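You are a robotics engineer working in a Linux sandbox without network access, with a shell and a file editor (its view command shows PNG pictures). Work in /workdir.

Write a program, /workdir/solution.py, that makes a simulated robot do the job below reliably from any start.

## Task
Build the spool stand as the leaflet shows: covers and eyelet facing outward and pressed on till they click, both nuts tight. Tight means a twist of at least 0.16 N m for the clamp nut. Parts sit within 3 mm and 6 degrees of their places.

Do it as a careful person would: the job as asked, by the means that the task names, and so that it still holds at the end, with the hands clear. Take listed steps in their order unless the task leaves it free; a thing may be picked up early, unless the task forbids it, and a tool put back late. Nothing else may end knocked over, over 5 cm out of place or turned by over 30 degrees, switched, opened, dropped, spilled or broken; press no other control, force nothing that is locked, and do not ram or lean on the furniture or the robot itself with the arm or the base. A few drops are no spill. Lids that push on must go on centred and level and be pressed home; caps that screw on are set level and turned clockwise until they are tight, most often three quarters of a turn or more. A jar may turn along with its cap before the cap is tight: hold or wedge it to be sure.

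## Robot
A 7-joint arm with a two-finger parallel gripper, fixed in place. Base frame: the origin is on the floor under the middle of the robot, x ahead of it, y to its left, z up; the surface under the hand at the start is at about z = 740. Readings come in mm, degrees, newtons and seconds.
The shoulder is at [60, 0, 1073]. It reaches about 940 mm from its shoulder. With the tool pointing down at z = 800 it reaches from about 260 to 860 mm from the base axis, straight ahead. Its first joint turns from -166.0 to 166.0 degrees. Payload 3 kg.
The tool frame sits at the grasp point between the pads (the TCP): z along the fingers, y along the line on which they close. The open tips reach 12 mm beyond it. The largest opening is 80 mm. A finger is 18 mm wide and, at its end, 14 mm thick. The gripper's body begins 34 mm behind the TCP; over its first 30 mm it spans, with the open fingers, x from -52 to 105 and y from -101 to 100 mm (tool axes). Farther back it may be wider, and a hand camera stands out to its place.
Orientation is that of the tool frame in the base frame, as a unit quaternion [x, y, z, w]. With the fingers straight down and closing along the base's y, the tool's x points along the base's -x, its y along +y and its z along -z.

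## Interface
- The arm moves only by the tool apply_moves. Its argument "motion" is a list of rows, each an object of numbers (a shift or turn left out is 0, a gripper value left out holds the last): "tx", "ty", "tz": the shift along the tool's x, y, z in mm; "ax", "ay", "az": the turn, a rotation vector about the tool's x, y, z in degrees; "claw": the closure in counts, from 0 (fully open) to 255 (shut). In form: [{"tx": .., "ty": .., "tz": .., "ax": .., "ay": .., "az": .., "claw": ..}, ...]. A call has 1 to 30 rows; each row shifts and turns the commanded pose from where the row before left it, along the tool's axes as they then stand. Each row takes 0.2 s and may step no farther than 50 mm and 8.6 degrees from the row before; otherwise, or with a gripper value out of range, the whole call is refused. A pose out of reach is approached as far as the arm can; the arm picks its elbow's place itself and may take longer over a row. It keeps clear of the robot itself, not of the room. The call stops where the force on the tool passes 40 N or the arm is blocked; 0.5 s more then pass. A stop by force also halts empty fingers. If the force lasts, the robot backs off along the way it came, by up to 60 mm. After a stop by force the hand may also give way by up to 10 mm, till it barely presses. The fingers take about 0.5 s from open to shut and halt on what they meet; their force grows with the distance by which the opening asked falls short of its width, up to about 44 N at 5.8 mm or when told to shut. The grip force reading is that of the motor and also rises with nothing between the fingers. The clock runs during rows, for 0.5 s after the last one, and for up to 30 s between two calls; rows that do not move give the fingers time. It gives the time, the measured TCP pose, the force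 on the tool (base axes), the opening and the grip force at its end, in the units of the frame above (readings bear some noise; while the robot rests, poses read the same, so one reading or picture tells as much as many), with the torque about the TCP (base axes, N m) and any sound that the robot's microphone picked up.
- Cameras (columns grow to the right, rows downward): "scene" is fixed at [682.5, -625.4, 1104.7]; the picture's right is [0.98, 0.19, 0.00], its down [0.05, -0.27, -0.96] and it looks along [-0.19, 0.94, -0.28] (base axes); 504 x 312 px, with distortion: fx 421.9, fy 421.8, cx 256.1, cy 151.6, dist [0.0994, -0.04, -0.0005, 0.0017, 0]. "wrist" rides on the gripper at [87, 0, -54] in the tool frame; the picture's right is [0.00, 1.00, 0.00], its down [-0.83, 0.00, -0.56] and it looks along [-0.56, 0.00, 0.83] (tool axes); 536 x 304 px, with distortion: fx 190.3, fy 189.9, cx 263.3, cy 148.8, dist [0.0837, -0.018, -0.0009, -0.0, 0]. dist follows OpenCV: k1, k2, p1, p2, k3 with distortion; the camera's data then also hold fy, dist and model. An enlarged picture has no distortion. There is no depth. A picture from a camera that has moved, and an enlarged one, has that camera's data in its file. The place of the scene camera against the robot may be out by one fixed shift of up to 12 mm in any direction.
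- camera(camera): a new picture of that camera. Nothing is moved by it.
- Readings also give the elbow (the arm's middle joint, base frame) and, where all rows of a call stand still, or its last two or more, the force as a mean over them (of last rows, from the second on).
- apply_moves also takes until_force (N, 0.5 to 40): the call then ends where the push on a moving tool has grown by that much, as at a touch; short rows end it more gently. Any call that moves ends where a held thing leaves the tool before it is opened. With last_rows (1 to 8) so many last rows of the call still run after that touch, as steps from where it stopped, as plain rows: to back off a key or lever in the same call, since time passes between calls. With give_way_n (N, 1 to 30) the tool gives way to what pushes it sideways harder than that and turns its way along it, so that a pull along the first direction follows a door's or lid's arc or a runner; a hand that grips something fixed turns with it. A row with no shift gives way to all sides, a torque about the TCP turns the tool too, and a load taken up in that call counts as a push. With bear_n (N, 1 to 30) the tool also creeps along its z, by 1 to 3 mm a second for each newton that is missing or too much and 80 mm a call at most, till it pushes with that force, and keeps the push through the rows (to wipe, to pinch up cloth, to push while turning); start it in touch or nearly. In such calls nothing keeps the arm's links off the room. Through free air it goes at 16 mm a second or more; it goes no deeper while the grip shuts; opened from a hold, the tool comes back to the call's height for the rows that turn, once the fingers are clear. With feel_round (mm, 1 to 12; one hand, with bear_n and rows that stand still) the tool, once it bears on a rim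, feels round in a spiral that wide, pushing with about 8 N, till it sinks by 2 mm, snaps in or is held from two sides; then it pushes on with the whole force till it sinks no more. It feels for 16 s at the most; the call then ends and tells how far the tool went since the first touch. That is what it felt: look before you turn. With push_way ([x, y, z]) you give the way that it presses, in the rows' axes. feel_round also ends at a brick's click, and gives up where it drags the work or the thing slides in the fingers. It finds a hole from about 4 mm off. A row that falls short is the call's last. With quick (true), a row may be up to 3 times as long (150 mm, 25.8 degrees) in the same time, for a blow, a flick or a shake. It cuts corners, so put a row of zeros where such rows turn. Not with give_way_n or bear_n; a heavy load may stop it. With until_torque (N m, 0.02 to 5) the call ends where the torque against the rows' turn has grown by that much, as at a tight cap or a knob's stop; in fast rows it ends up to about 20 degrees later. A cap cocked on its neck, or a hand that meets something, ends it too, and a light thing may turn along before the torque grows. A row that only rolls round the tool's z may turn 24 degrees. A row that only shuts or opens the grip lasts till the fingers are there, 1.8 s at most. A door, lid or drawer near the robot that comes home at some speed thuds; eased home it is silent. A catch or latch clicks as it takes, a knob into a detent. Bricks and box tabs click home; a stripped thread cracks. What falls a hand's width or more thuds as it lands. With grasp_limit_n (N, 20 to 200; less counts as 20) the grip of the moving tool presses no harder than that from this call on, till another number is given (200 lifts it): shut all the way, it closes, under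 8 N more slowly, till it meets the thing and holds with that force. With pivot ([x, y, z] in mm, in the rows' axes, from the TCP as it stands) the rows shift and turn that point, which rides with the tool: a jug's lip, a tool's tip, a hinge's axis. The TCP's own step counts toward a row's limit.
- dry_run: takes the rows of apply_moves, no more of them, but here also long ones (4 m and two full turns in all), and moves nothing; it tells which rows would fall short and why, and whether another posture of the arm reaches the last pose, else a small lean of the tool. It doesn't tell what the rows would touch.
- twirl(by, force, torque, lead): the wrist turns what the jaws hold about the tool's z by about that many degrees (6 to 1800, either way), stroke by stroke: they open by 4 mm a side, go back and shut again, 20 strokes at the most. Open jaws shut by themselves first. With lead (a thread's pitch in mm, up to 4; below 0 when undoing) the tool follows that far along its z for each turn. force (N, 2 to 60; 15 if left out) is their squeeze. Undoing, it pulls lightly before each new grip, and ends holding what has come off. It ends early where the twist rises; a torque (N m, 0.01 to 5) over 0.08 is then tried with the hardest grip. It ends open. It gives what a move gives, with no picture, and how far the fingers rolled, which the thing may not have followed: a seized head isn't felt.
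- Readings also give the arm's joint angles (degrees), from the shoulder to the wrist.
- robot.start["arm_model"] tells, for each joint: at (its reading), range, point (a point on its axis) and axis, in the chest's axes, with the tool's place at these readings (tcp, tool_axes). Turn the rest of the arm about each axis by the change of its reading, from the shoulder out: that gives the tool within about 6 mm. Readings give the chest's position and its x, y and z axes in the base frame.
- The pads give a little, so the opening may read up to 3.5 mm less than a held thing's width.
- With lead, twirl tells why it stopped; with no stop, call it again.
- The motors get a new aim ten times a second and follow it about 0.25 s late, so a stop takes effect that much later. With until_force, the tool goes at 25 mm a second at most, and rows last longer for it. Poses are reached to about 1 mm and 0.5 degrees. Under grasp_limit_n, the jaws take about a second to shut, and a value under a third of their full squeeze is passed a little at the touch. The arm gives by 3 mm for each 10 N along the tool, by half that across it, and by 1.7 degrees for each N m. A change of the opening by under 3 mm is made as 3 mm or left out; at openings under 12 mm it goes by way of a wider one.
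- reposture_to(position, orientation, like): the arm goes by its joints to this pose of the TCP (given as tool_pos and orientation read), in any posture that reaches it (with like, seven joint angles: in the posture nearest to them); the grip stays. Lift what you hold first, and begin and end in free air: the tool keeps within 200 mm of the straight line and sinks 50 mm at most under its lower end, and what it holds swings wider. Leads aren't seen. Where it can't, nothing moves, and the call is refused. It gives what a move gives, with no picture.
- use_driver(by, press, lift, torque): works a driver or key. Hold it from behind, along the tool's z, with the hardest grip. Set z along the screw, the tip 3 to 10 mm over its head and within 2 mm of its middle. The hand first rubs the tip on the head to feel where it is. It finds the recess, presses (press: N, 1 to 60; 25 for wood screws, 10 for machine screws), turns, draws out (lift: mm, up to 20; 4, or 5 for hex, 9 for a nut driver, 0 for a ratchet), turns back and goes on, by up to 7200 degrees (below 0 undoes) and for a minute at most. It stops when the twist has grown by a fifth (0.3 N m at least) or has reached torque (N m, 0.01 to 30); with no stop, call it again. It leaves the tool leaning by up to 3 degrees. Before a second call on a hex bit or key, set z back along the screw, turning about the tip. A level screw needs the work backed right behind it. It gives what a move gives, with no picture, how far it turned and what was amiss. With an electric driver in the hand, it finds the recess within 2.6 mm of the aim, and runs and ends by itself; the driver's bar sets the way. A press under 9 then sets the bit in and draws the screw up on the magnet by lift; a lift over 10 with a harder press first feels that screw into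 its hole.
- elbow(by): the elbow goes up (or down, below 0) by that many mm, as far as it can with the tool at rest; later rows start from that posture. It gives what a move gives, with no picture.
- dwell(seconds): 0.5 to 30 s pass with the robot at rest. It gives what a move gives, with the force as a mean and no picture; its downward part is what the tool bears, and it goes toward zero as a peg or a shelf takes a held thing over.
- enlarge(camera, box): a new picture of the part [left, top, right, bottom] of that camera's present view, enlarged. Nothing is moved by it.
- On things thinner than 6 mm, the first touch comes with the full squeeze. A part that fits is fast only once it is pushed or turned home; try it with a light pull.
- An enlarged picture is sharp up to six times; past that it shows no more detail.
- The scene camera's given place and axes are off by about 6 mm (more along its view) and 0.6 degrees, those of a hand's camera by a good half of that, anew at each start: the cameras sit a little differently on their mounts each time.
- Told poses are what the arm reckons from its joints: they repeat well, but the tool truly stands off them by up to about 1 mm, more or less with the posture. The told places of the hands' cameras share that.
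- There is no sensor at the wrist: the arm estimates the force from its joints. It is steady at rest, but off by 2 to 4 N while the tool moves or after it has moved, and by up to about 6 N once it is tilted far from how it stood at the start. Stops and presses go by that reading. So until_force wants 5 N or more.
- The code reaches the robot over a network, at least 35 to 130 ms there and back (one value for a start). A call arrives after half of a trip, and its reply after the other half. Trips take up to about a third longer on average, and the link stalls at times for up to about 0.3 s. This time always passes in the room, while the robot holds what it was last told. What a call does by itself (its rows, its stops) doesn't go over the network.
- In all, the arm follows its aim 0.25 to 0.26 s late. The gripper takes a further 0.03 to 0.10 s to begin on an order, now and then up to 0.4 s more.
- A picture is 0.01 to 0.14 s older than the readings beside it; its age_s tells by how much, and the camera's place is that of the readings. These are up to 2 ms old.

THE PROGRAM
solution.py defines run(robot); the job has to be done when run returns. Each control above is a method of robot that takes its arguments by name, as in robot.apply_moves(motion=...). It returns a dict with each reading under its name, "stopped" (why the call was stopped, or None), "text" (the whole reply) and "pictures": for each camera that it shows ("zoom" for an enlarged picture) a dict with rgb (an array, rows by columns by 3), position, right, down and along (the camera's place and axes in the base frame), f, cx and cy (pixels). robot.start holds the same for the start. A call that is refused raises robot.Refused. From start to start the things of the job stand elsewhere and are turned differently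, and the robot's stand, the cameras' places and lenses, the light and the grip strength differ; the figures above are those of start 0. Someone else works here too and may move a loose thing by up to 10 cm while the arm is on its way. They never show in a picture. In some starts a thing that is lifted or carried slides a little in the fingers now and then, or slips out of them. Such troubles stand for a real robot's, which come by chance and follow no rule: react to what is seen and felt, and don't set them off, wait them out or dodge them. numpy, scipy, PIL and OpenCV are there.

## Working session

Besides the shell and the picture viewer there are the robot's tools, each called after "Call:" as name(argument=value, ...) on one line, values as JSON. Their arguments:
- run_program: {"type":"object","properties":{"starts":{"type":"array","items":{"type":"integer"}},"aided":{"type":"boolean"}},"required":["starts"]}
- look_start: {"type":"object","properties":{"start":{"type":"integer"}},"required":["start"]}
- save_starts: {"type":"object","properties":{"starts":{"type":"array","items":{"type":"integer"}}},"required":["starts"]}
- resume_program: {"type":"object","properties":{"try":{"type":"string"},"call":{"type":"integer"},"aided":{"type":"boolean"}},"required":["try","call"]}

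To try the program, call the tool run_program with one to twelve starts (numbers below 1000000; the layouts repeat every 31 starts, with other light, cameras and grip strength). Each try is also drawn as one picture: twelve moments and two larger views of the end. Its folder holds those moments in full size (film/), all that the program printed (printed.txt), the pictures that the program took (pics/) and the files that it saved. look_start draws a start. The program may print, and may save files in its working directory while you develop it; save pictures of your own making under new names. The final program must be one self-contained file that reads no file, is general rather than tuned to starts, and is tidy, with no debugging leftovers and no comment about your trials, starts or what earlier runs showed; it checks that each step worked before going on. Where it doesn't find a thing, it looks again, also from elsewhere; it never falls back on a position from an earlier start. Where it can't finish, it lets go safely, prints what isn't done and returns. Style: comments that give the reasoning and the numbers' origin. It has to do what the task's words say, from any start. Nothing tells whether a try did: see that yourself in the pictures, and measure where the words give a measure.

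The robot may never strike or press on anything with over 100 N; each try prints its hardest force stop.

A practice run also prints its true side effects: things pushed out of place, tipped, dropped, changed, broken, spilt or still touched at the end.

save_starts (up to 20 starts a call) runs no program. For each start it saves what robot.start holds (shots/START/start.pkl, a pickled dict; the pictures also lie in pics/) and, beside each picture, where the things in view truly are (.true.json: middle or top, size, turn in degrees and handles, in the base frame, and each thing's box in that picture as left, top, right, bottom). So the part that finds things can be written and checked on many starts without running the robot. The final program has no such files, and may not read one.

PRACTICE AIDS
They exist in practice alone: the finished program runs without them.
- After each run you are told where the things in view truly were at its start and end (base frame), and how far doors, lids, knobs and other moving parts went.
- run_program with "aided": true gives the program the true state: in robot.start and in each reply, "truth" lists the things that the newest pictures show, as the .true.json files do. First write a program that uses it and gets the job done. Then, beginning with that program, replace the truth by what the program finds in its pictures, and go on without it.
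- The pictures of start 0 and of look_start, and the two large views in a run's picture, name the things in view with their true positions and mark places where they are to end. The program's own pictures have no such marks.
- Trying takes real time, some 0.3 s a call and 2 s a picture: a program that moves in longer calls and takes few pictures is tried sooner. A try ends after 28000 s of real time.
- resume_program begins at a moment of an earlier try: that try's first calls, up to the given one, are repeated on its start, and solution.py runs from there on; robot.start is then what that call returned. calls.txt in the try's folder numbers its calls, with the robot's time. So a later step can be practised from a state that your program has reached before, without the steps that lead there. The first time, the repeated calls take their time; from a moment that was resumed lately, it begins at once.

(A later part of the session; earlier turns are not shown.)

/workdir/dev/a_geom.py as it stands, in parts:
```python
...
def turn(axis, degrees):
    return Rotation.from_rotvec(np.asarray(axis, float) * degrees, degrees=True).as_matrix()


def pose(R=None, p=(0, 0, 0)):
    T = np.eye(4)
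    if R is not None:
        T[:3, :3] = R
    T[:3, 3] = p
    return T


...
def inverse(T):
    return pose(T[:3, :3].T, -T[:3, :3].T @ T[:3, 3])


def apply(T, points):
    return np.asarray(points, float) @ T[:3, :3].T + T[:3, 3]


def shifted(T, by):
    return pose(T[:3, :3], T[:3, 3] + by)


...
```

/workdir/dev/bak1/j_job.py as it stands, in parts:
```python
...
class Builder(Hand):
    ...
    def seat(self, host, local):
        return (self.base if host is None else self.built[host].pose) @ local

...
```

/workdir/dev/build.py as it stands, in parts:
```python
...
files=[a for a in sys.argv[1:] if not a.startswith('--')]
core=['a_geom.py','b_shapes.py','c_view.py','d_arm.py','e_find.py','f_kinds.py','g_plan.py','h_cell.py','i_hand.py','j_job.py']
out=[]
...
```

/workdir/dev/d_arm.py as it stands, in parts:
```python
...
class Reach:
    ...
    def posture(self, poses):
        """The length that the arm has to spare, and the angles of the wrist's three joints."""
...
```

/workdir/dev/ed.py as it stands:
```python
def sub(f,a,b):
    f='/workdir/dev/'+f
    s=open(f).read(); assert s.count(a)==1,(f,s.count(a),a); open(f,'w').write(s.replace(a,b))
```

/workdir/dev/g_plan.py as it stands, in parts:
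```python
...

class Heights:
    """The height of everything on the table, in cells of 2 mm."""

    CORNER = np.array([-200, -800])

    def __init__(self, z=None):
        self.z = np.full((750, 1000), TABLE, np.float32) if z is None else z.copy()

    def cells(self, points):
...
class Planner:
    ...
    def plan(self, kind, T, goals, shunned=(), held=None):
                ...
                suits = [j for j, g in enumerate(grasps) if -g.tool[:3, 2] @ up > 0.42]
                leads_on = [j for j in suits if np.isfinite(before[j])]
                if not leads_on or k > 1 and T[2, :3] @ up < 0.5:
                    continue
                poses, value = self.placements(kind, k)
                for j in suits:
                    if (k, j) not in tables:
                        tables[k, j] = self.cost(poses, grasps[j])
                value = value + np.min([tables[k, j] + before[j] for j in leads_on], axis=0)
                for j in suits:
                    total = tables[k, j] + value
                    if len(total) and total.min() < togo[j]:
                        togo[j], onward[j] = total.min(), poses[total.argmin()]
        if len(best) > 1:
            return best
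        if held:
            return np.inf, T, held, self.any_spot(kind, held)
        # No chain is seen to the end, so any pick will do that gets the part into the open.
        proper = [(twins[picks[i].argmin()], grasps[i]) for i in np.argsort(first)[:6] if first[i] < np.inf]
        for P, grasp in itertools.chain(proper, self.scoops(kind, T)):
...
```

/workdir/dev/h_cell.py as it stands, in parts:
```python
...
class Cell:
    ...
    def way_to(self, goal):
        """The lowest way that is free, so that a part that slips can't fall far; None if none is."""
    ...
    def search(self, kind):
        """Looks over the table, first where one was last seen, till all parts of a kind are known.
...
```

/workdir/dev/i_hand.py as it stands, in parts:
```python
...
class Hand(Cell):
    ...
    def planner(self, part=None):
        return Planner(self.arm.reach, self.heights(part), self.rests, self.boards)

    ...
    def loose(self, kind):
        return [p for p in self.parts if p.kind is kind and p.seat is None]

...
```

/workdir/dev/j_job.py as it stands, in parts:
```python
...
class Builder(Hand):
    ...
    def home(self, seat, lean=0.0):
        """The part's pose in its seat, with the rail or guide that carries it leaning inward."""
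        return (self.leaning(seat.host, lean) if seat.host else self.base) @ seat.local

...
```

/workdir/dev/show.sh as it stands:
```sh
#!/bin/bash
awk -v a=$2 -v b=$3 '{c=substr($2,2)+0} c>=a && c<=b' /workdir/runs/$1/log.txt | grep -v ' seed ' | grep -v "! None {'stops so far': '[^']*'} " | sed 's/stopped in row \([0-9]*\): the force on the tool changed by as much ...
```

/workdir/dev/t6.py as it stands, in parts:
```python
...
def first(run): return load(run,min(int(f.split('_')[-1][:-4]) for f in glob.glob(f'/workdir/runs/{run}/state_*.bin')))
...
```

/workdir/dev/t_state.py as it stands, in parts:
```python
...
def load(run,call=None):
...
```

```bash
cd /workdir/runs; cat > ../dev/t25.py <<'E'
import glob,re,collections,sys,numpy as np
N=collections.Counter(); D=collections.Counter(); out=[]
for f in sorted(sum((glob.glob(f'/workdir/runs/{r}_start*/log.txt') for r in sys.argv[1:]),[])):
    plan=None; tg=None; d=f.split('/')[-2]
    for l in open(f):
        w=l.split()
        if ' plan ' in l and len(w)>3: plan=l
        if ' grip ' in l and plan:
            p=plan.split(); kind=p[3]; fin='to None' in plan; key=(kind,'final' if fin else 'regrasp'); N[key]+=1; tg=float(w[0]); grip=l; cg=int(w[1][1:])
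        if 'SETBACK' in l and ('left the tool' in l or 'has slipped' in l):
            D[key]+=1; m=re.search(r'row (\d+)',l)
            out.append(f"{d} {key[0]}-{key[1]} dt {float(w[0])-tg:.0f} dcall {int(w[1][1:])-cg} row {m[1] if m else '-'} {' '.join(plan.split()[5:15])} grip {' '.join(grip.split()[3:5])}")
for k in sorted(N): print(k,N[k],D[k])
print('\n'.join(sorted(out,key=lambda s:s.split()[1])))
E
python3 ../dev/t25.py 036 041 034 033 032 031 030; ls | cut -c1-3 | uniq -c | tr '\n' ' '
```

```text
('bar', 'final') 39 0
('bar', 'regrasp') 3 0
('bearing', 'final') 166 1
('bearing', 'regrasp') 170 2
('cover', 'final') 88 6
('cover', 'regrasp') 132 4
('eyelet', 'final') 42 0
('eyelet', 'regrasp') 46 1
('guide', 'final') 38 0
('guide', 'regrasp') 55 5
('nut', 'final') 74 0
('nut', 'regrasp') 125 0
('rail', 'final') 94 2
('rail', 'regrasp') 186 9
033_start9 bearing-final dt 2 dcall 2 row 2 w 21.8 tcp [0 6.5 7] z [0 -1 0] grip -1.3 37.3
036_start4 bearing-regrasp dt 7 dcall 3 row 19 w 21.8 tcp [0 5 11.5] z [0 -0.59 -0.81] grip -0.7 36.2
036_start9 bearing-regrasp dt 15 dcall 9 row - w 21.8 tcp [0 5 11.5] z [0 -0.59 -0.81] grip -1.1 37.2
030_start8 cover-final dt 4 dcall 3 row 4 w 48.4 tcp [-32.8 27 2.5] z [0 -1 0] grip -0.7 44.4
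033_start10 cover-final dt 4 dcall 3 row 5 w 48.4 tcp [32.8 27 2.5] z [0 -1 0] grip -0.8 38.9
036_start12 cover-final dt 2 dcall 2 row 2 w 48.4 tcp [-32.8 27 2.5] z [0 -1 0] grip -0.5 33.9
036_start15 cover-final dt 3 dcall 2 row 2 w 48.4 tcp [-32.8 27 2.5] z [0 -1 0] grip -0.5 33.3
041_start109 cover-final dt 4 dcall 3 row 10 w 48.4 tcp [32.8 27 2.5] z [0 -1 0] grip -0.6 29.7
041_start97 cover-final dt 5 dcall 3 row 11 w 48.4 tcp [-32.8 27 2.5] z [0 -1 0] grip -0.5 43.6
033_start10 cover-regrasp dt 2 dcall 2 row 1 w 35.3 tcp [42 17.6 -8.5] z [0 0 1] grip -0.5 39.6
033_start12 cover-regrasp dt 5 dcall 3 row 13 w 48.4 tcp [32.8 22.5 14.5] z [0 -0.78 -0.63] grip -1.1 33.8
041_start100 cover-regrasp dt 7 dcall 3 row 18 w 48.4 tcp [32.8 26.5 11.5] z [0 -0.5 -0.87] grip -1.1 36.5
041_start101 cover-regrasp dt 7 dcall 3 row 21 w 48.4 tcp [-32.8 25.5 11] z [0 -0.74 -0.67] grip -0.9 36.5
041_start109 eyelet-regrasp dt 5 dcall 3 row 9 w 15.9 tcp [0 8 17.5] z [0 -0.54 -0.84] grip -1.1 30.6
030_start1 guide-regrasp dt 2 dcall 2 row 1 w 23.8 tcp [0 49 15] z [0 -0.74 -0.67] grip -0.9 37.0
033_start12 guide-regrasp dt 7 dcall 3 row 18 w 21.8 tcp [0 34 15.5] z [0 -0.54 -0.84] grip -0.7 33.8
033_start9 guide-regrasp dt 4 dcall 3 row 7 w 23.8 tcp [0 46 15.5] z [0 -0.59 -0.81] grip -0.7 37.4
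033_start9 guide-regrasp dt 84 dcall 27 row - w 23.8 tcp [-0.4 46.8 15.4] z [0 -0.44 -0.9] grip 0.4 36.7
036_start1 guide-regrasp dt 6 dcall 3 row 11 w 23.8 tcp [0 49 15] z [0 -0.74 -0.67] grip -0.9 37.1
030_start9 rail-final dt 2 dcall 2 row - w 13.3 tcp [0 27.5 6.6] z [0 -1 0] grip -0.5 36.9
033_start16 rail-final dt 6 dcall 3 row 15 w 13.3 tcp [6 27.5 6.6] z [0 -1 0] grip -0.3 35.7
030_start10 rail-regrasp dt 3 dcall 2 row 2 w 60 tcp [0 14.5 20] z [0 -0.59 -0.81] grip -1.4 39.2
033_start12 rail-regrasp dt 2 dcall 2 row 2 w 60 tcp [0 13.5 18] z [0 -0.81 -0.59] grip -0.9 34.0
036_start1 rail-regrasp dt 4 dcall 3 row 6 w 60 tcp [0 13 18] z [0 -0.84 -0.54] grip -1.0 36.8
036_start1 rail-regrasp dt 3 dcall 3 row 4 w 60 tcp [0 6 20.5] z [0 0 -1] grip -1.3 36.9
036_start1 rail-regrasp dt 1 dcall 1 row 3 w 60 tcp [0 15.5 19] z [0 -0.81 -0.59] grip -1.3 36.7
036_start8 rail-regrasp dt 5 dcall 3 row 11 w 60 tcp [0 11 19.5] z [0 -0.45 -0.89] grip -1.2 45.1
041_start101 rail-regrasp dt 3 dcall 2 row 2 w 60 tcp [0 14.5 20] z [0 -0.59 -0.81] grip -1.3 37.3
041_start101 rail-regrasp dt 3 dcall 2 row 2 w 60 tcp [0 14.5 20] z [0 -0.59 -0.81] grip -1.3 37.2
041_start97 rail-regrasp dt 2 dcall 2 row 2 w 60 tcp [0 7.5 20.5] z [0 -0.26 -0.97] grip -1.1 44.0
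      1 002       1 003       1 004       1 005       1 006       1 007       1 008      10 009       2 010       2 011       1 012       1 013       1 014       1 015       1 016       1 017       1 018       1 019       1 020       1 021       1 022       1 023       1 024       1 025       1 026       1 027       1 028      12 029      12 030       1 031       2 032      12 033       1 034       1 035      12 036      12 037      10 038      10 039       8 040      12 041 
```

View /workdir/runs/041_start100/film.png

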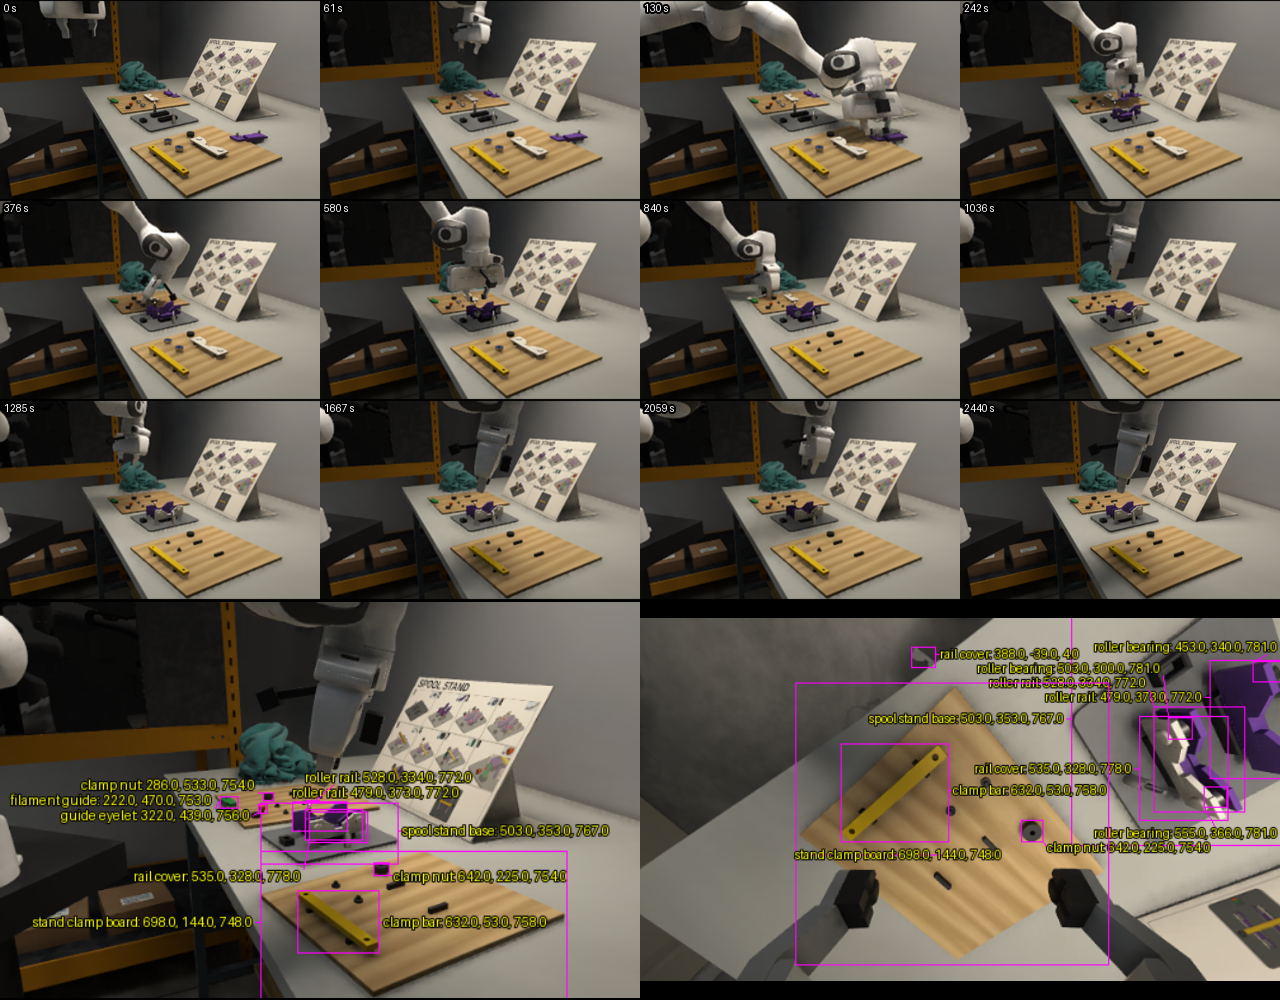

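View /workdir/runs/041_start101/film.png

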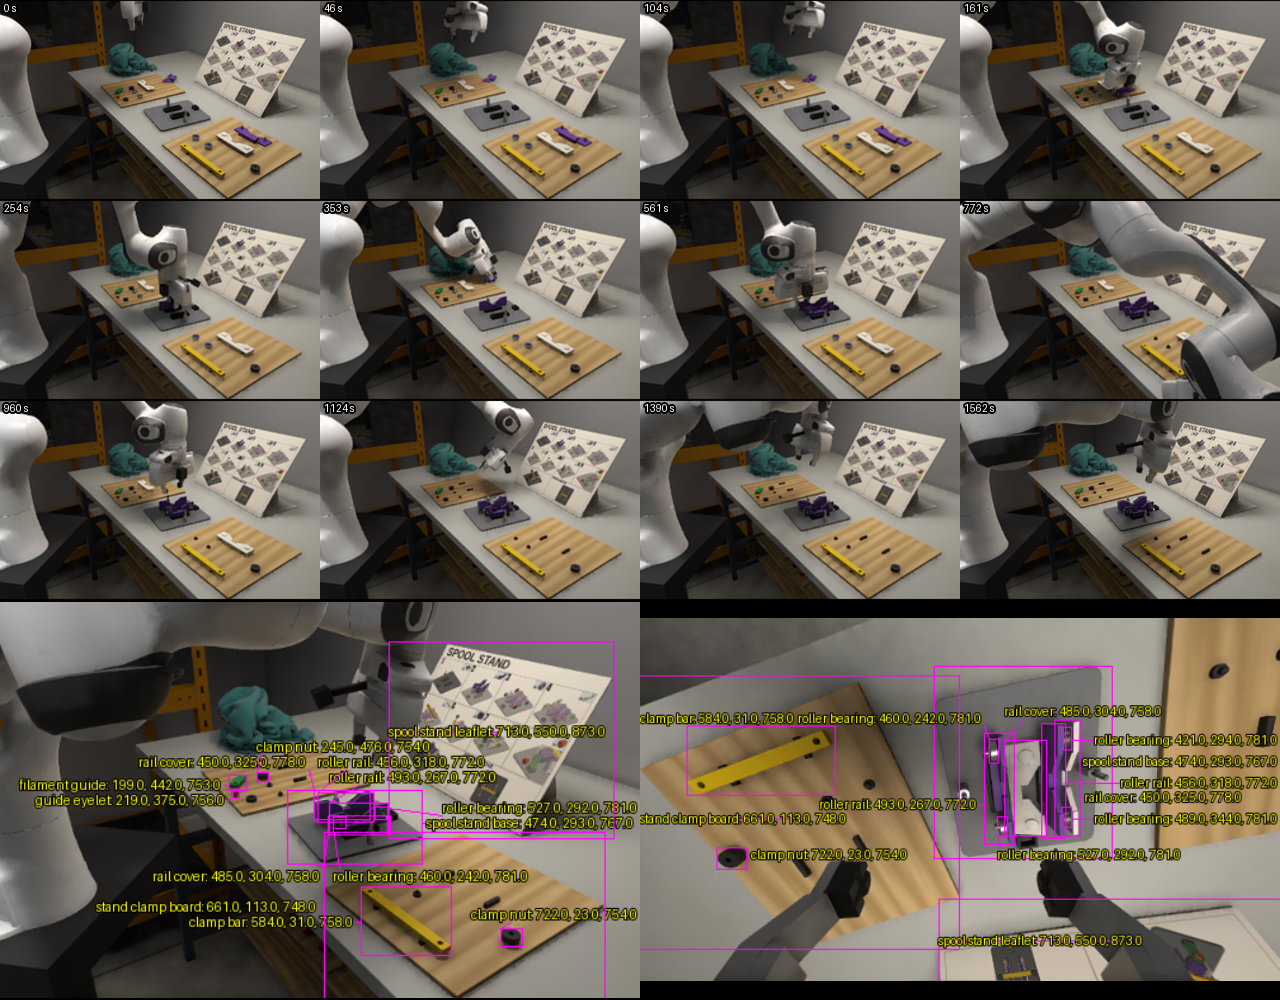

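```bash
cd /workdir/dev; cat t6.py; cat > t26.py <<'E'
from t_state import *
import re
for run,call,target in (('041_start100',642,(569,122)),('041_start101',713,(388,516))):
    c=load(run,call); seat=c.seats[7]; kind=seat.kind; part=c.loose(kind)[0]
    goals=c.home(seat)[None]
    cost,T,grasp,onward=c.planner(part).plan(kind,part.pose,goals)
    print(run,cost,onward[:3,3],[b[:3,3] for b in c.boards],c.base[:3,3])
    c.held,c.grasp=part,grasp; c.arm.pose=shifted(T@grasp.tool,30*Z); c.arm.opening=48; c.arm.joints[6]=c.arm.reach.roll_middle+c.arm.reach.posture(c.arm.pose[None])[3][0]
    path=c.way_to(shifted(onward@grasp.tool,28*Z))
    for i,P in enumerate(path): print(i,apply(P@inverse(grasp.tool),part.shape.middle).round(),round(c.arm.reach.posture(P[None])[0][0]))
E
python3 t26.py
```

```text
from t_state import *
def first(run): return load(run,min(int(f.split('_')[-1][:-4]) for f in glob.glob(f'/workdir/runs/{run}/state_*.bin')))
def fix(c):
    # emulate the new marking of rests, and drop false parts
    c.parts=[p for p in c.parts if not (p.kind.name=='cover' and p.pose[2,2]<0.9)]
    h=Heights()
    for p in c.parts:
        if not p.kind.rest: h.add(p.shape,p.pose)
    c.rests.z[h.widened(5).z>740.5]=740
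def chain(c,p,seat,verbose=True):
    kind=p.kind; spins=[pose(turn(Z,a)) for a in range(0,360,15 if kind.name=='nut' else 360)]
    goals=c.home(seat)@np.array(spins); T=p.pose; out=[]; P=c.planner(p)
    for _ in range(5):
        t=time.time()
        try: cost,T0,g,on=P.plan(kind,T,goals)
        except Setback as e: out.append('FAIL'); return out,99
        out.append(f'{cost:.0f}/w{g.width:.0f}/{time.time()-t:.1f}s')
        if _==0: c0=cost
        if on is None: return out,c0
        T=on
    return out+['LOOP'],99
if __name__=='__main__':
  for k in sys.argv[1:]:
    c=first(f'033_start{k}'); res=[]
    for seat in c.seats:
        if not c.loose(seat.kind): res.append(seat.kind.name+' missing'); continue
        p=min(c.loose(seat.kind),key=lambda p:np.linalg.norm(p.middle-c.home(seat)[:3,3]))
        o,c0=chain(c,p,seat); res.append(seat.kind.name[:4]+' '+' '.join(o) if seat.kind.name=='rail' or c0>14 else f'{seat.kind.name[:4]} {c0:.0f}x{len(o)}')
        seat.part=p; p.pose=c.home(seat); p.seat=inverse(c.base)@p.pose
    print(k,' | '.join(res),flush=True)
041_start100 10.052368177339595 [568.92 122.19 748.  ] [array([341.65, 547.56, 740.  ]), array([697.55, 144.15, 740.  ])] [502.95 353.27 740.06]
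0 [357. 563. 840.] 58
1 [328. 513. 837.] 117
2 [322. 481. 834.] 147
3 [320. 452. 831.] 172
4 [320. 425. 828.] 195
5 [323. 399. 826.] 215
6 [328. 374. 823.] 233
7 [334. 350. 822.] 249
8 [341. 326. 820.] 263
9 [350. 303. 819.] 276
10 [359. 281. 818.] 287
11 [370. 260. 818.] 297
12 [382. 239. 818.] 304
13 [395. 219. 819.] 310
14 [409. 200. 820.] 314
15 [424. 183. 821.] 316
16 [440. 166. 823.] 315
17 [458. 150. 826.] 313
18 [476. 136. 828.] 308
19 [497. 124. 832.] 299
20 [521. 115. 835.] 285
21 [568. 126. 839.] 244
22 [568. 126. 818.] 239
23 [568. 126. 810.] 237
24 [568. 126. 802.] 235
25 [568. 126. 794.] 233
041_start101 11.720828123683066 [387.69 516.34 748.  ] [array([286.08, 503.15, 740.  ]), array([660.86, 113.03, 740.  ])] [475.16 293.15 739.87]
0 [676. 129. 870.] 31
1 [660. 151. 865.] 41
2 [644. 175. 861.] 50
3 [628. 199. 858.] 60
4 [611. 223. 854.] 69
5 [594. 248. 852.] 79
6 [577. 273. 850.] 88
7 [559. 298. 849.] 97
8 [541. 324. 848.] 106
9 [523. 349. 849.] 115
10 [505. 374. 850.] 123
11 [486. 399. 852.] 131
12 [467. 423. 854.] 138
13 [449. 447. 857.] 145
14 [430. 470. 861.] 151
15 [410. 493. 865.] 156
16 [391. 515. 869.] 160
17 [391. 515. 818.] 156
18 [391. 515. 810.] 155
19 [391. 515. 802.] 154
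20 [391. 515. 794.] 153
```

```bash
cd /workdir/dev; cat > /tmp/e.py <<'E'
from ed import sub
sub('g_plan.py','''                value = value + np.min([tables[k, j] + before[j] for j in leads_on], axis=0)
''','''                value = value + np.min([tables[k, j] + before[j] for j in leads_on], axis=0)
                # The other board is a long way off, and that way leads over the stand.
                value += np.maximum(np.linalg.norm(poses[:, :3, 3] - T[:3, 3], axis=1) - 220, 0) * FARCOST[0]
''')
sub('g_plan.py','''class Heights:''','''FARCOST=[0.035]
class Heights:''')
E
PYTHONPATH=. python3 /tmp/e.py
cat > t27.py <<'E'
from t_state import *
from t6 import first
import g_plan
def chain(c,p,seat):
    kind=p.kind; spins=[pose(turn(Z,a)) for a in range(0,360,15 if kind.name=='nut' else 360)]
    goals=c.home(seat)@np.array(spins); T=p.pose; P=c.planner(p); n=x=0; tot=0
    for i in range(5):
        try: cost,T0,g,on=P.plan(kind,T,goals)
        except Setback as e: return 99,0,0
        tot+=P.cost(T0[None],g,risk=0)[0]
        if on is None: return tot,n,x
        tot+=P.cost(on[None],g)[0]
        n+=1; x+=np.linalg.norm(on[:3,3]-T[:3,3])>300
        T=on
    return 99,n,x
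for run in sys.argv[2:]:
    g_plan.FARCOST[0]=float(sys.argv[1])
    c=first(run); res=[]; N=X_=0;t=time.time()
    for seat in c.seats:
        p=min(c.loose(seat.kind),key=lambda p:np.linalg.norm(p.middle-c.home(seat)[:3,3]))
        tot,n,x=chain(c,p,seat); res.append(f"{seat.kind.name[:2]}{tot:.0f}/{n}{'X'*x}"); N+=n; X_+=x
        seat.part=p; p.pose=c.home(seat); p.seat=inverse(c.base)@p.pose
    print(run[-3:],N,X_,' '.join(res),round(time.time()-t),flush=True)
E
R="041_start95 041_start96 041_start97 041_start98 041_start100 041_start101 041_start105 041_start109 041_start110 041_start111 036_start1 036_start9"
(OMP_NUM_THREADS=1 python3 t27.py 0 $R > /tmp/a.txt 2>&1 &  OMP_NUM_THREADS=1 python3 t27.py 0.035 $R > /tmp/b.txt 2>&1; wait); cat /tmp/a.txt; echo; cat /tmp/b.txt
```

```text
Still running in the background as job /tmp/bash_jobs.1000/31f903a0fc97 (pid 3449).
```

```bash
cat /tmp/a.txt; echo; cat /tmp/b.txt; cd /workdir/dev; ./show.sh 041_start97 760 800 170; grep -E "seed cover" ../runs/041_start97/log.txt | awk '{c=substr($2,2)+0} c>774' | sort -k7 -n -r | awk '$7>0.35' | head -20; grep -o "('cover'[^)]*)" ../runs/041_start97/truth.txt | uniq -c | sort -n -r | head -5
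```

```text
t95 16 9 ra5/2X ra6/2XX be5/1 be5/1X be4/1X be5/1 co8/2XX co8/2X ba0/0 nu1/0 nu2/1 gu1/2 ey5/1X 92
t96 12 7 ra6/1 ra5/2X be3/1X be5/1 be5/1 be3/1X co5/1 co8/2XX ba1/0 nu1/0 nu0/0 gu1/1X ey3/1X 63
t97 15 8 ra5/2X ra17/2XX be3/1 be5/1X be5/1X be5/1 co8/2 co7/1 ba5/1X nu0/0 nu0/0 gu2/2X ey5/1X 87
t98 13 7 ra7/2X ra8/2X be5/1 be5/1 be3/1X be3/1X co8/2XX co7/1 ba0/0 nu0/0 nu1/0 gu2/1 ey3/1X 76
100 12 5 ra7/1 ra5/2 be5/1X be3/1 be5/1X be5/1 co8/2X co7/1X ba1/0 nu0/0 nu1/0 gu1/1 ey5/1X 72
101 12 6 ra4/2X ra7/1 be3/1 be5/1 be6/1 be4/1X co6/1X co8/1X ba1/0 nu2/0 nu0/0 gu1/2X ey3/1X 96

t95 15 0 ra9/1 ra11/2 be5/1 be5/1 be4/1 be5/1 co8/2 co8/2 ba0/0 nu1/0 nu2/1 gu1/2 ey5/1 89
t96 12 1 ra6/1 ra5/2X be3/1 be5/1 be5/1 be3/1 co5/1 co8/2 ba1/0 nu1/0 nu0/0 gu1/1 ey4/1 64
t97 16 0 ra7/2 ra15/3 be3/1 be6/1 be6/1 be5/1 co8/2 co7/1 ba6/1 nu0/0 nu0/0 gu2/2 ey6/1 93
t98 13 0 ra7/2 ra9/2 be5/1 be5/1 be3/1 be4/1 co10/2 co7/1 ba0/0 nu0/0 nu1/0 gu2/1 ey4/1 74
100 12 0 ra8/1 ra5/2 be6/1 be3/1 be6/1 be5/1 co10/2 co6/1 ba1/0 nu0/0 nu1/0 gu1/1 ey6/1 75
101 12 0 ra5/2 ra7/1 be3/1 be5/1 be6/1 be4/1 co6/1 co8/1 ba1/0 nu2/0 nu0/0 gu2/2 ey4/1 94
#761 plan cover 1.0 w 48.4 tcp [-32.8 27 2.5] z [0 -1 0] cam 0.0 to None
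#764 locate cover 5 0.88 [0.6 1.2 0] [240.3 587.6 765.7] [0 1 0]
#771 grip -0.5 43.6 [0.18 -0.32 0.11] [0.1 -0.1 -0.3] [0.9 -1.2 1.1] [27.2 60.4 51.5 99.2 -59.3 52.1 -47.6]
#774 ! stopped in row 11: the held thing left the tool; the commanded pose is now the measured one [0.9 0.2 0.8]
#774 SETBACK stopped in row 11: the held thing left the tool; the commanded pose is now the measured one
#775 STEP 7 cover 1598
#778 base 0.83 [0.34 -0.31 0.02] [0.03 -0.03 -0.04] 740.16
#778 host 0.78 [-0.08 -0.03 0] [1.9 0.1 -0.1]
#779 confirm bearing 0.96 [0 -0.3 0.4] [0.3 -0.2 0]
#780 confirm bearing 0.93 [-0.2 -0.2 0.3] [0.3 0.1 0]
1890 #1509 seed cover [485 450] 0.47 ([498.7 429.1 765.7] [0 1 0])
1464 #1120 seed cover [480 453] 0.46 ([498.6 429.3 765.7] [0 1 0])
1589 #1243 seed cover [480 451] 0.45 ([498.8 429.3 765.7] [0 1 0])
1750 #1398 seed cover [485 450] 0.44 ([498.9 429.3 765.7] [0 1 0])
1451 #1111 seed cover [566 650] 0.42 ([585.5 659.8 751.7] [0 0 1])
1610 #1270 seed cover [568 649] 0.41 ([583 661.6 751.7] [0 0 1])
1309 #957 seed cover [565 650] 0.41 ([585.2 659.5 751.7] [0 0 1])
1776 #1426 seed cover [567 650] 0.39 ([592.7 654.4 751.7] [0 0 1])
1543 #1188 seed cover [484 451] 0.38 ([498.3 428.8 765.7] [0 1 0])
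      1 ('cover', 823, 91, 782, -17, 179)
      1 ('cover', 821, 89, 752, -17, 180)
      1 ('cover', 805, 198, 760, -47, 0)
      1 ('cover', 805, 198, 760, -47, 0)
      1 ('cover', 805, 198, 760, -47, 0)
```

```bash
cd /workdir/dev; ls; wc -l *.py | tail -50; cat /tmp/a.txt /tmp/b.txt 2>/dev/null | tail -40; ps aux | grep python | head
```

```text
a_geom.py
b_shapes.py
bak1
bak2
bak3
bak4
bak5
build.py
c_view.py
cfg.py
d_arm.py
e1.py
e2.py
e3.py
e4.py
e5.py
e6.py
e7.py
e8.py
e9.py
e_find.py
ed.py
f_kinds.py
fit0.pkl
fit1.pkl
g_plan.py
h_cell.py
i_hand.py
j_job.py
k_run.py
log.txt
mk.py
old_arm.py
p1.py
p2.py
rect.py
show.sh
t1.py
t10.py
t11.py
t12.py
t13.py
t14.py
t15.py
t16.py
t17.py
t18.py
t19.py
t2.py
t20.py
t21.py
t22.py
t23.py
t24.py
t25.py
t26.py
t27.py
t3.py
t4.py
t5.py
t6.py
t7.py
t8.py
t9.py
t_bench.py
t_col.py
t_dims.py
t_dims2.py
t_find.py
t_find2.py
t_find3.py
t_grasps.py
t_ik.py
t_lib.py
t_m.py
t_plan.py
t_shapes0.py
t_state.py
tr.py
trace.txt
x0.py
x1.py
x2.py
x3.py
x4.py
x5.py
x_lib.py
z_dev.py
    15 t10.py
    13 t11.py
    18 t12.py
    17 t13.py
    17 t14.py
    14 t15.py
    24 t16.py
    18 t17.py
    13 t18.py
    14 t19.py
     7 t2.py
    27 t20.py
    13 t21.py
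    18 t22.py
    20 t23.py
    19 t24.py
    14 t25.py
    10 t26.py
    23 t27.py
    11 t3.py
    15 t4.py
    20 t5.py
    30 t6.py
    42 t7.py
    12 t8.py
    12 t9.py
    15 t_bench.py
    30 t_col.py
    50 t_dims.py
    31 t_dims2.py
    24 t_find.py
    20 t_find2.py
    23 t_find3.py
     7 t_grasps.py
    13 t_ik.py
    24 t_lib.py
     5 t_m.py
    17 t_plan.py
    19 t_shapes0.py
    24 t_state.py
     9 tr.py
    22 x0.py
    16 x1.py
    17 x2.py
    19 x3.py
    35 x4.py
     9 x5.py
    41 x_lib.py
    61 z_dev.py
  4229 total
t95 16 9 ra5/2X ra6/2XX be5/1 be5/1X be4/1X be5/1 co8/2XX co8/2X ba0/0 nu1/0 nu2/1 gu1/2 ey5/1X 92
t96 12 7 ra6/1 ra5/2X be3/1X be5/1 be5/1 be3/1X co5/1 co8/2XX ba1/0 nu1/0 nu0/0 gu1/1X ey3/1X 63
t97 15 8 ra5/2X ra17/2XX be3/1 be5/1X be5/1X be5/1 co8/2 co7/1 ba5/1X nu0/0 nu0/0 gu2/2X ey5/1X 87
t98 13 7 ra7/2X ra8/2X be5/1 be5/1 be3/1X be3/1X co8/2XX co7/1 ba0/0 nu0/0 nu1/0 gu2/1 ey3/1X 76
100 12 5 ra7/1 ra5/2 be5/1X be3/1 be5/1X be5/1 co8/2X co7/1X ba1/0 nu0/0 nu1/0 gu1/1 ey5/1X 72
101 12 6 ra4/2X ra7/1 be3/1 be5/1 be6/1 be4/1X co6/1X co8/1X ba1/0 nu2/0 nu0/0 gu1/2X ey3/1X 96
105 14 7 ra5/2X ra6/2 be3/1X be3/1 be6/1X be5/1X co8/2X co6/1X ba0/0 nu0/0 nu2/0 gu2/2 ey5/1X 107
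t95 15 0 ra9/1 ra11/2 be5/1 be5/1 be4/1 be5/1 co8/2 co8/2 ba0/0 nu1/0 nu2/1 gu1/2 ey5/1 89
t96 12 1 ra6/1 ra5/2X be3/1 be5/1 be5/1 be3/1 co5/1 co8/2 ba1/0 nu1/0 nu0/0 gu1/1 ey4/1 64
t97 16 0 ra7/2 ra15/3 be3/1 be6/1 be6/1 be5/1 co8/2 co7/1 ba6/1 nu0/0 nu0/0 gu2/2 ey6/1 93
t98 13 0 ra7/2 ra9/2 be5/1 be5/1 be3/1 be4/1 co10/2 co7/1 ba0/0 nu0/0 nu1/0 gu2/1 ey4/1 74
100 12 0 ra8/1 ra5/2 be6/1 be3/1 be6/1 be5/1 co10/2 co6/1 ba1/0 nu0/0 nu1/0 gu1/1 ey6/1 75
101 12 0 ra5/2 ra7/1 be3/1 be5/1 be6/1 be4/1 co6/1 co8/1 ba1/0 nu2/0 nu0/0 gu2/2 ey4/1 94
105 14 0 ra6/2 ra6/2 be3/1 be3/1 be7/1 be6/1 co9/2 co7/1 ba0/0 nu0/0 nu2/0 gu2/2 ey7/1 109
agent     3514  0.0  0.0   4320  2688 ?        S    20:20   0:00 grep python
```

```bash
cd /workdir/dev; cat d_arm.py
```

```text
from b_shapes import *  # build:drop


# ---------------------------------------------------------------- the arm

DOWN = np.diag([-1.0, 1, -1])


class Setback(Exception):
    """A move didn't go as planned; the step looks again and begins anew."""


def upright(yaw):
    """The tool pointing down, its camera looking out toward the heading yaw."""
    return turn(Z, yaw) @ DOWN


def lean_and_yaw(R):
    """Splits an orientation into a lean from the vertical (rotation vector) and a yaw."""
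    axis = np.cross(-Z, R[:, 2])
    lean = axis * angle_between(-Z, R[:, 2]) / max(np.linalg.norm(axis), 1e-9)
    return lean, heading(-(turn(lean, -1) @ R)[:, 0])


def signed_angle(a, b, about):
    return np.degrees(np.arctan2((np.cross(a, b) * about).sum(-1), (a * b).sum(-1)))


class Reach:
    """How the arm stands, elbow up, at many tool poses at once; sizes from its told model."""

    def __init__(self, start):
        model = start["arm_model"]
        chest = pose(np.array(start["chest axes"]).T, start["chest position"])
        points, hinges = apply(chest, model["point"]), unit(model["axis"]) @ chest[:3, :3].T
        tool = chest @ pose(np.array(model["tool_axes"]).T, model["tcp"])
        self.shoulder, elbow, wrist = points[1], points[3], points[5]
        self.upper, self.fore = (np.linalg.norm(elbow - p) for p in (self.shoulder, wrist))
        self.crank = np.radians(angle_between(wrist - elbow, hinges[4]))
        self.length = (tool[:3, 3] - wrist) @ tool[:3, 2]
        self.offset = np.linalg.norm(np.cross(tool[:3, 3] - wrist, tool[:3, 2]))
        # The last joint's angle is counted from the middle of its range.
        self.roll_middle, self.roll_limit = np.mean(model["range"][6]), np.ptp(model["range"][6]) / 2
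        self.roll_zero = (model["at"][6] - self.roll_middle
                          - signed_angle(hinges[5], tool[:3, 1], tool[:3, 2]))

    def posture(self, poses):
        """The length that the arm has to spare, and the angles of the wrist's three joints."""
        z, y = poses[:, :3, 2], poses[:, :3, 1]
        hub = poses[:, :3, 3] - self.length * z - self.shoulder
        forearm = unit(hub * (1, 1, 0))
        for _ in range(6):
            hinge = unit(np.cross(forearm, z) + 1e-9)
            wrist = hub - self.offset * np.cross(z, hinge)
            far, out = np.linalg.norm(wrist, axis=1), unit(wrist * (1, 1, 0))
            corner = (far ** 2 + self.fore ** 2 - self.upper ** 2) / (2 * far * self.fore)
            slope = np.arcsin(wrist[:, 2] / far) - np.arccos(np.clip(corner, -1, 1)) - self.crank
            forearm = unit(forearm + 2 * (out * np.cos(slope)[:, None] + np.outer(np.sin(slope), Z)))
        return (self.upper + self.fore - far, signed_angle(np.cross(Z, out), hinge, forearm),
                signed_angle(forearm, z, hinge), wrap(self.roll_zero + signed_angle(hinge, y, z)))

    def strain(self, poses):
        """0 for easy poses, 1 at a limit: arm straight or folded, wrist straight or wound up."""
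        spare, twist, bend, roll = self.posture(np.reshape(poses, (-1, 4, 4)))
        return np.max([1 - (spare - 4) / 60, 1 - (spare - 4) / 15, (spare - 330) / 70,
                       (abs(twist) - 50) / 50, 1 - (bend - 14) / 20,
                       1 - (self.roll_limit - 12 - abs(roll)) / 25, 0 * spare], axis=0)


class Arm:
    """Moves the tool and keeps its newest readings."""

    def __init__(self, robot):
        self.robot = robot
        self.reach = Reach(robot.start)
        self.clicks = 0
        self.read(robot.start)

    def read(self, reply):
        self.reply = reply
        self.pose = pose(Rotation.from_quat(reply["orientation"]).as_matrix(), reply["tool_pos"])
        self.force = np.array(reply["ft_force"])
        self.torque = np.array(reply["wrist_torque"])
        self.joints = np.array(reply["joint angles"])
        self.opening = reply["opening"]
        self.clicks += any(word in str(reply.get("heard")) for word in ("snap", "click"))
        NOTE(reply)  # build:dev
        return not reply["stopped"]

    @property
    def place(self):
        return self.pose[:3, 3]

    def send(self, rows, **options):
        for i in range(0, len(rows), 30):
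            if not self.read(self.robot.apply_moves(motion=rows[i:i + 30], **options)):
                return False
        return True

    def follow(self, poses, step=45.0, opening=None, still=0, **options):
        """Goes through the poses in straight legs; False where the move was stopped.

        The rows are steps from the measured pose, so they also make up for its last error.
        """
        rows, here = [], self.pose
        for goal in poses:
            shift = goal[:3, 3] - here[:3, 3]
            spin = rotation_vector(here[:3, :3].T @ goal[:3, :3])
            n = max(1, int(np.ceil(max(np.linalg.norm(shift) / step, np.linalg.norm(spin) / 8.3))))
            for k in range(n):
                local = (here[:3, :3] @ turn(spin, k / n)).T @ shift
                rows.append(dict(zip(("tx", "ty", "tz", "ax", "ay", "az"),
                                     map(float, np.r_[local, spin] / n))))
            here = goal
        if opening is not None:
            rows[0]["claw"] = self.counts(opening)
        return self.send(rows + [{"tz": 0}] * still, **options)

    def nudge(self, by, **options):
        """Shifts the commanded pose, whatever the tool lags behind it."""
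        return self.follow([shifted(self.pose, by)], **options)

    def settle(self, goal, within=0.3):
        """Works off the up to 1 mm by which the joints' friction leaves the tool short.

        Full corrections only swing it from side to side, so each is a part of the error.
        """
        for share in (0.8, 0.6, 0.6, 0.5, 0.5, 0.5):
            shift = goal[:3, 3] - self.place
            spin = rotation_vector(goal[:3, :3] @ self.pose[:3, :3].T)
            if np.linalg.norm(shift) < within and np.linalg.norm(spin) < within:
                break
            self.follow([pose(turn(spin, share) @ self.pose[:3, :3], self.place + share * shift)])

    @staticmethod
    def counts(opening):
        return int(np.clip(round(255 * (1 - opening / 80)), 0, 255))

    def jaws(self, opening, **options):
        self.send([{"claw": self.counts(opening)}], **options)
        return self.opening

    def sweep(self, start, goal, bow=0):
        """Poses from start to goal that turn the wrist the way round that its last joint allows.

        bow: how far the way curves in toward the robot.
        """
        (lean0, yaw0), (lean1, yaw1) = (lean_and_yaw(T[:3, :3]) for T in (start, goal))
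        rolls = self.reach.posture(np.array([start, goal]))[3]
        now = self.joints[6] - self.reach.roll_middle
        rolls[0] = now + wrap(rolls[0] - now)
        a, b = (T[:3, 3] - self.reach.shoulder for T in (start, goal))
        needed = wrap(heading(b) - heading(a)) - (rolls[1] - rolls[0])
        spin = needed + wrap(yaw1 - yaw0 - needed)
        n = int(np.ceil(max((np.linalg.norm(b - a) + 3 * bow) / 40, 0.5,
                            np.hypot(spin, np.linalg.norm(lean1 - lean0)) / 7.9)))
        return [pose(turn(lean0 + (lean1 - lean0) * t, 1) @ upright(yaw0 + spin * t),
                     start[:3, 3] + (b - a) * t - level(a + b) * bow * np.sin(np.pi * t) ** 0.5)
                for t in np.arange(1, n + 1) / (n + 1e-9)]
def NOTE(r): pass  # build:drop
```

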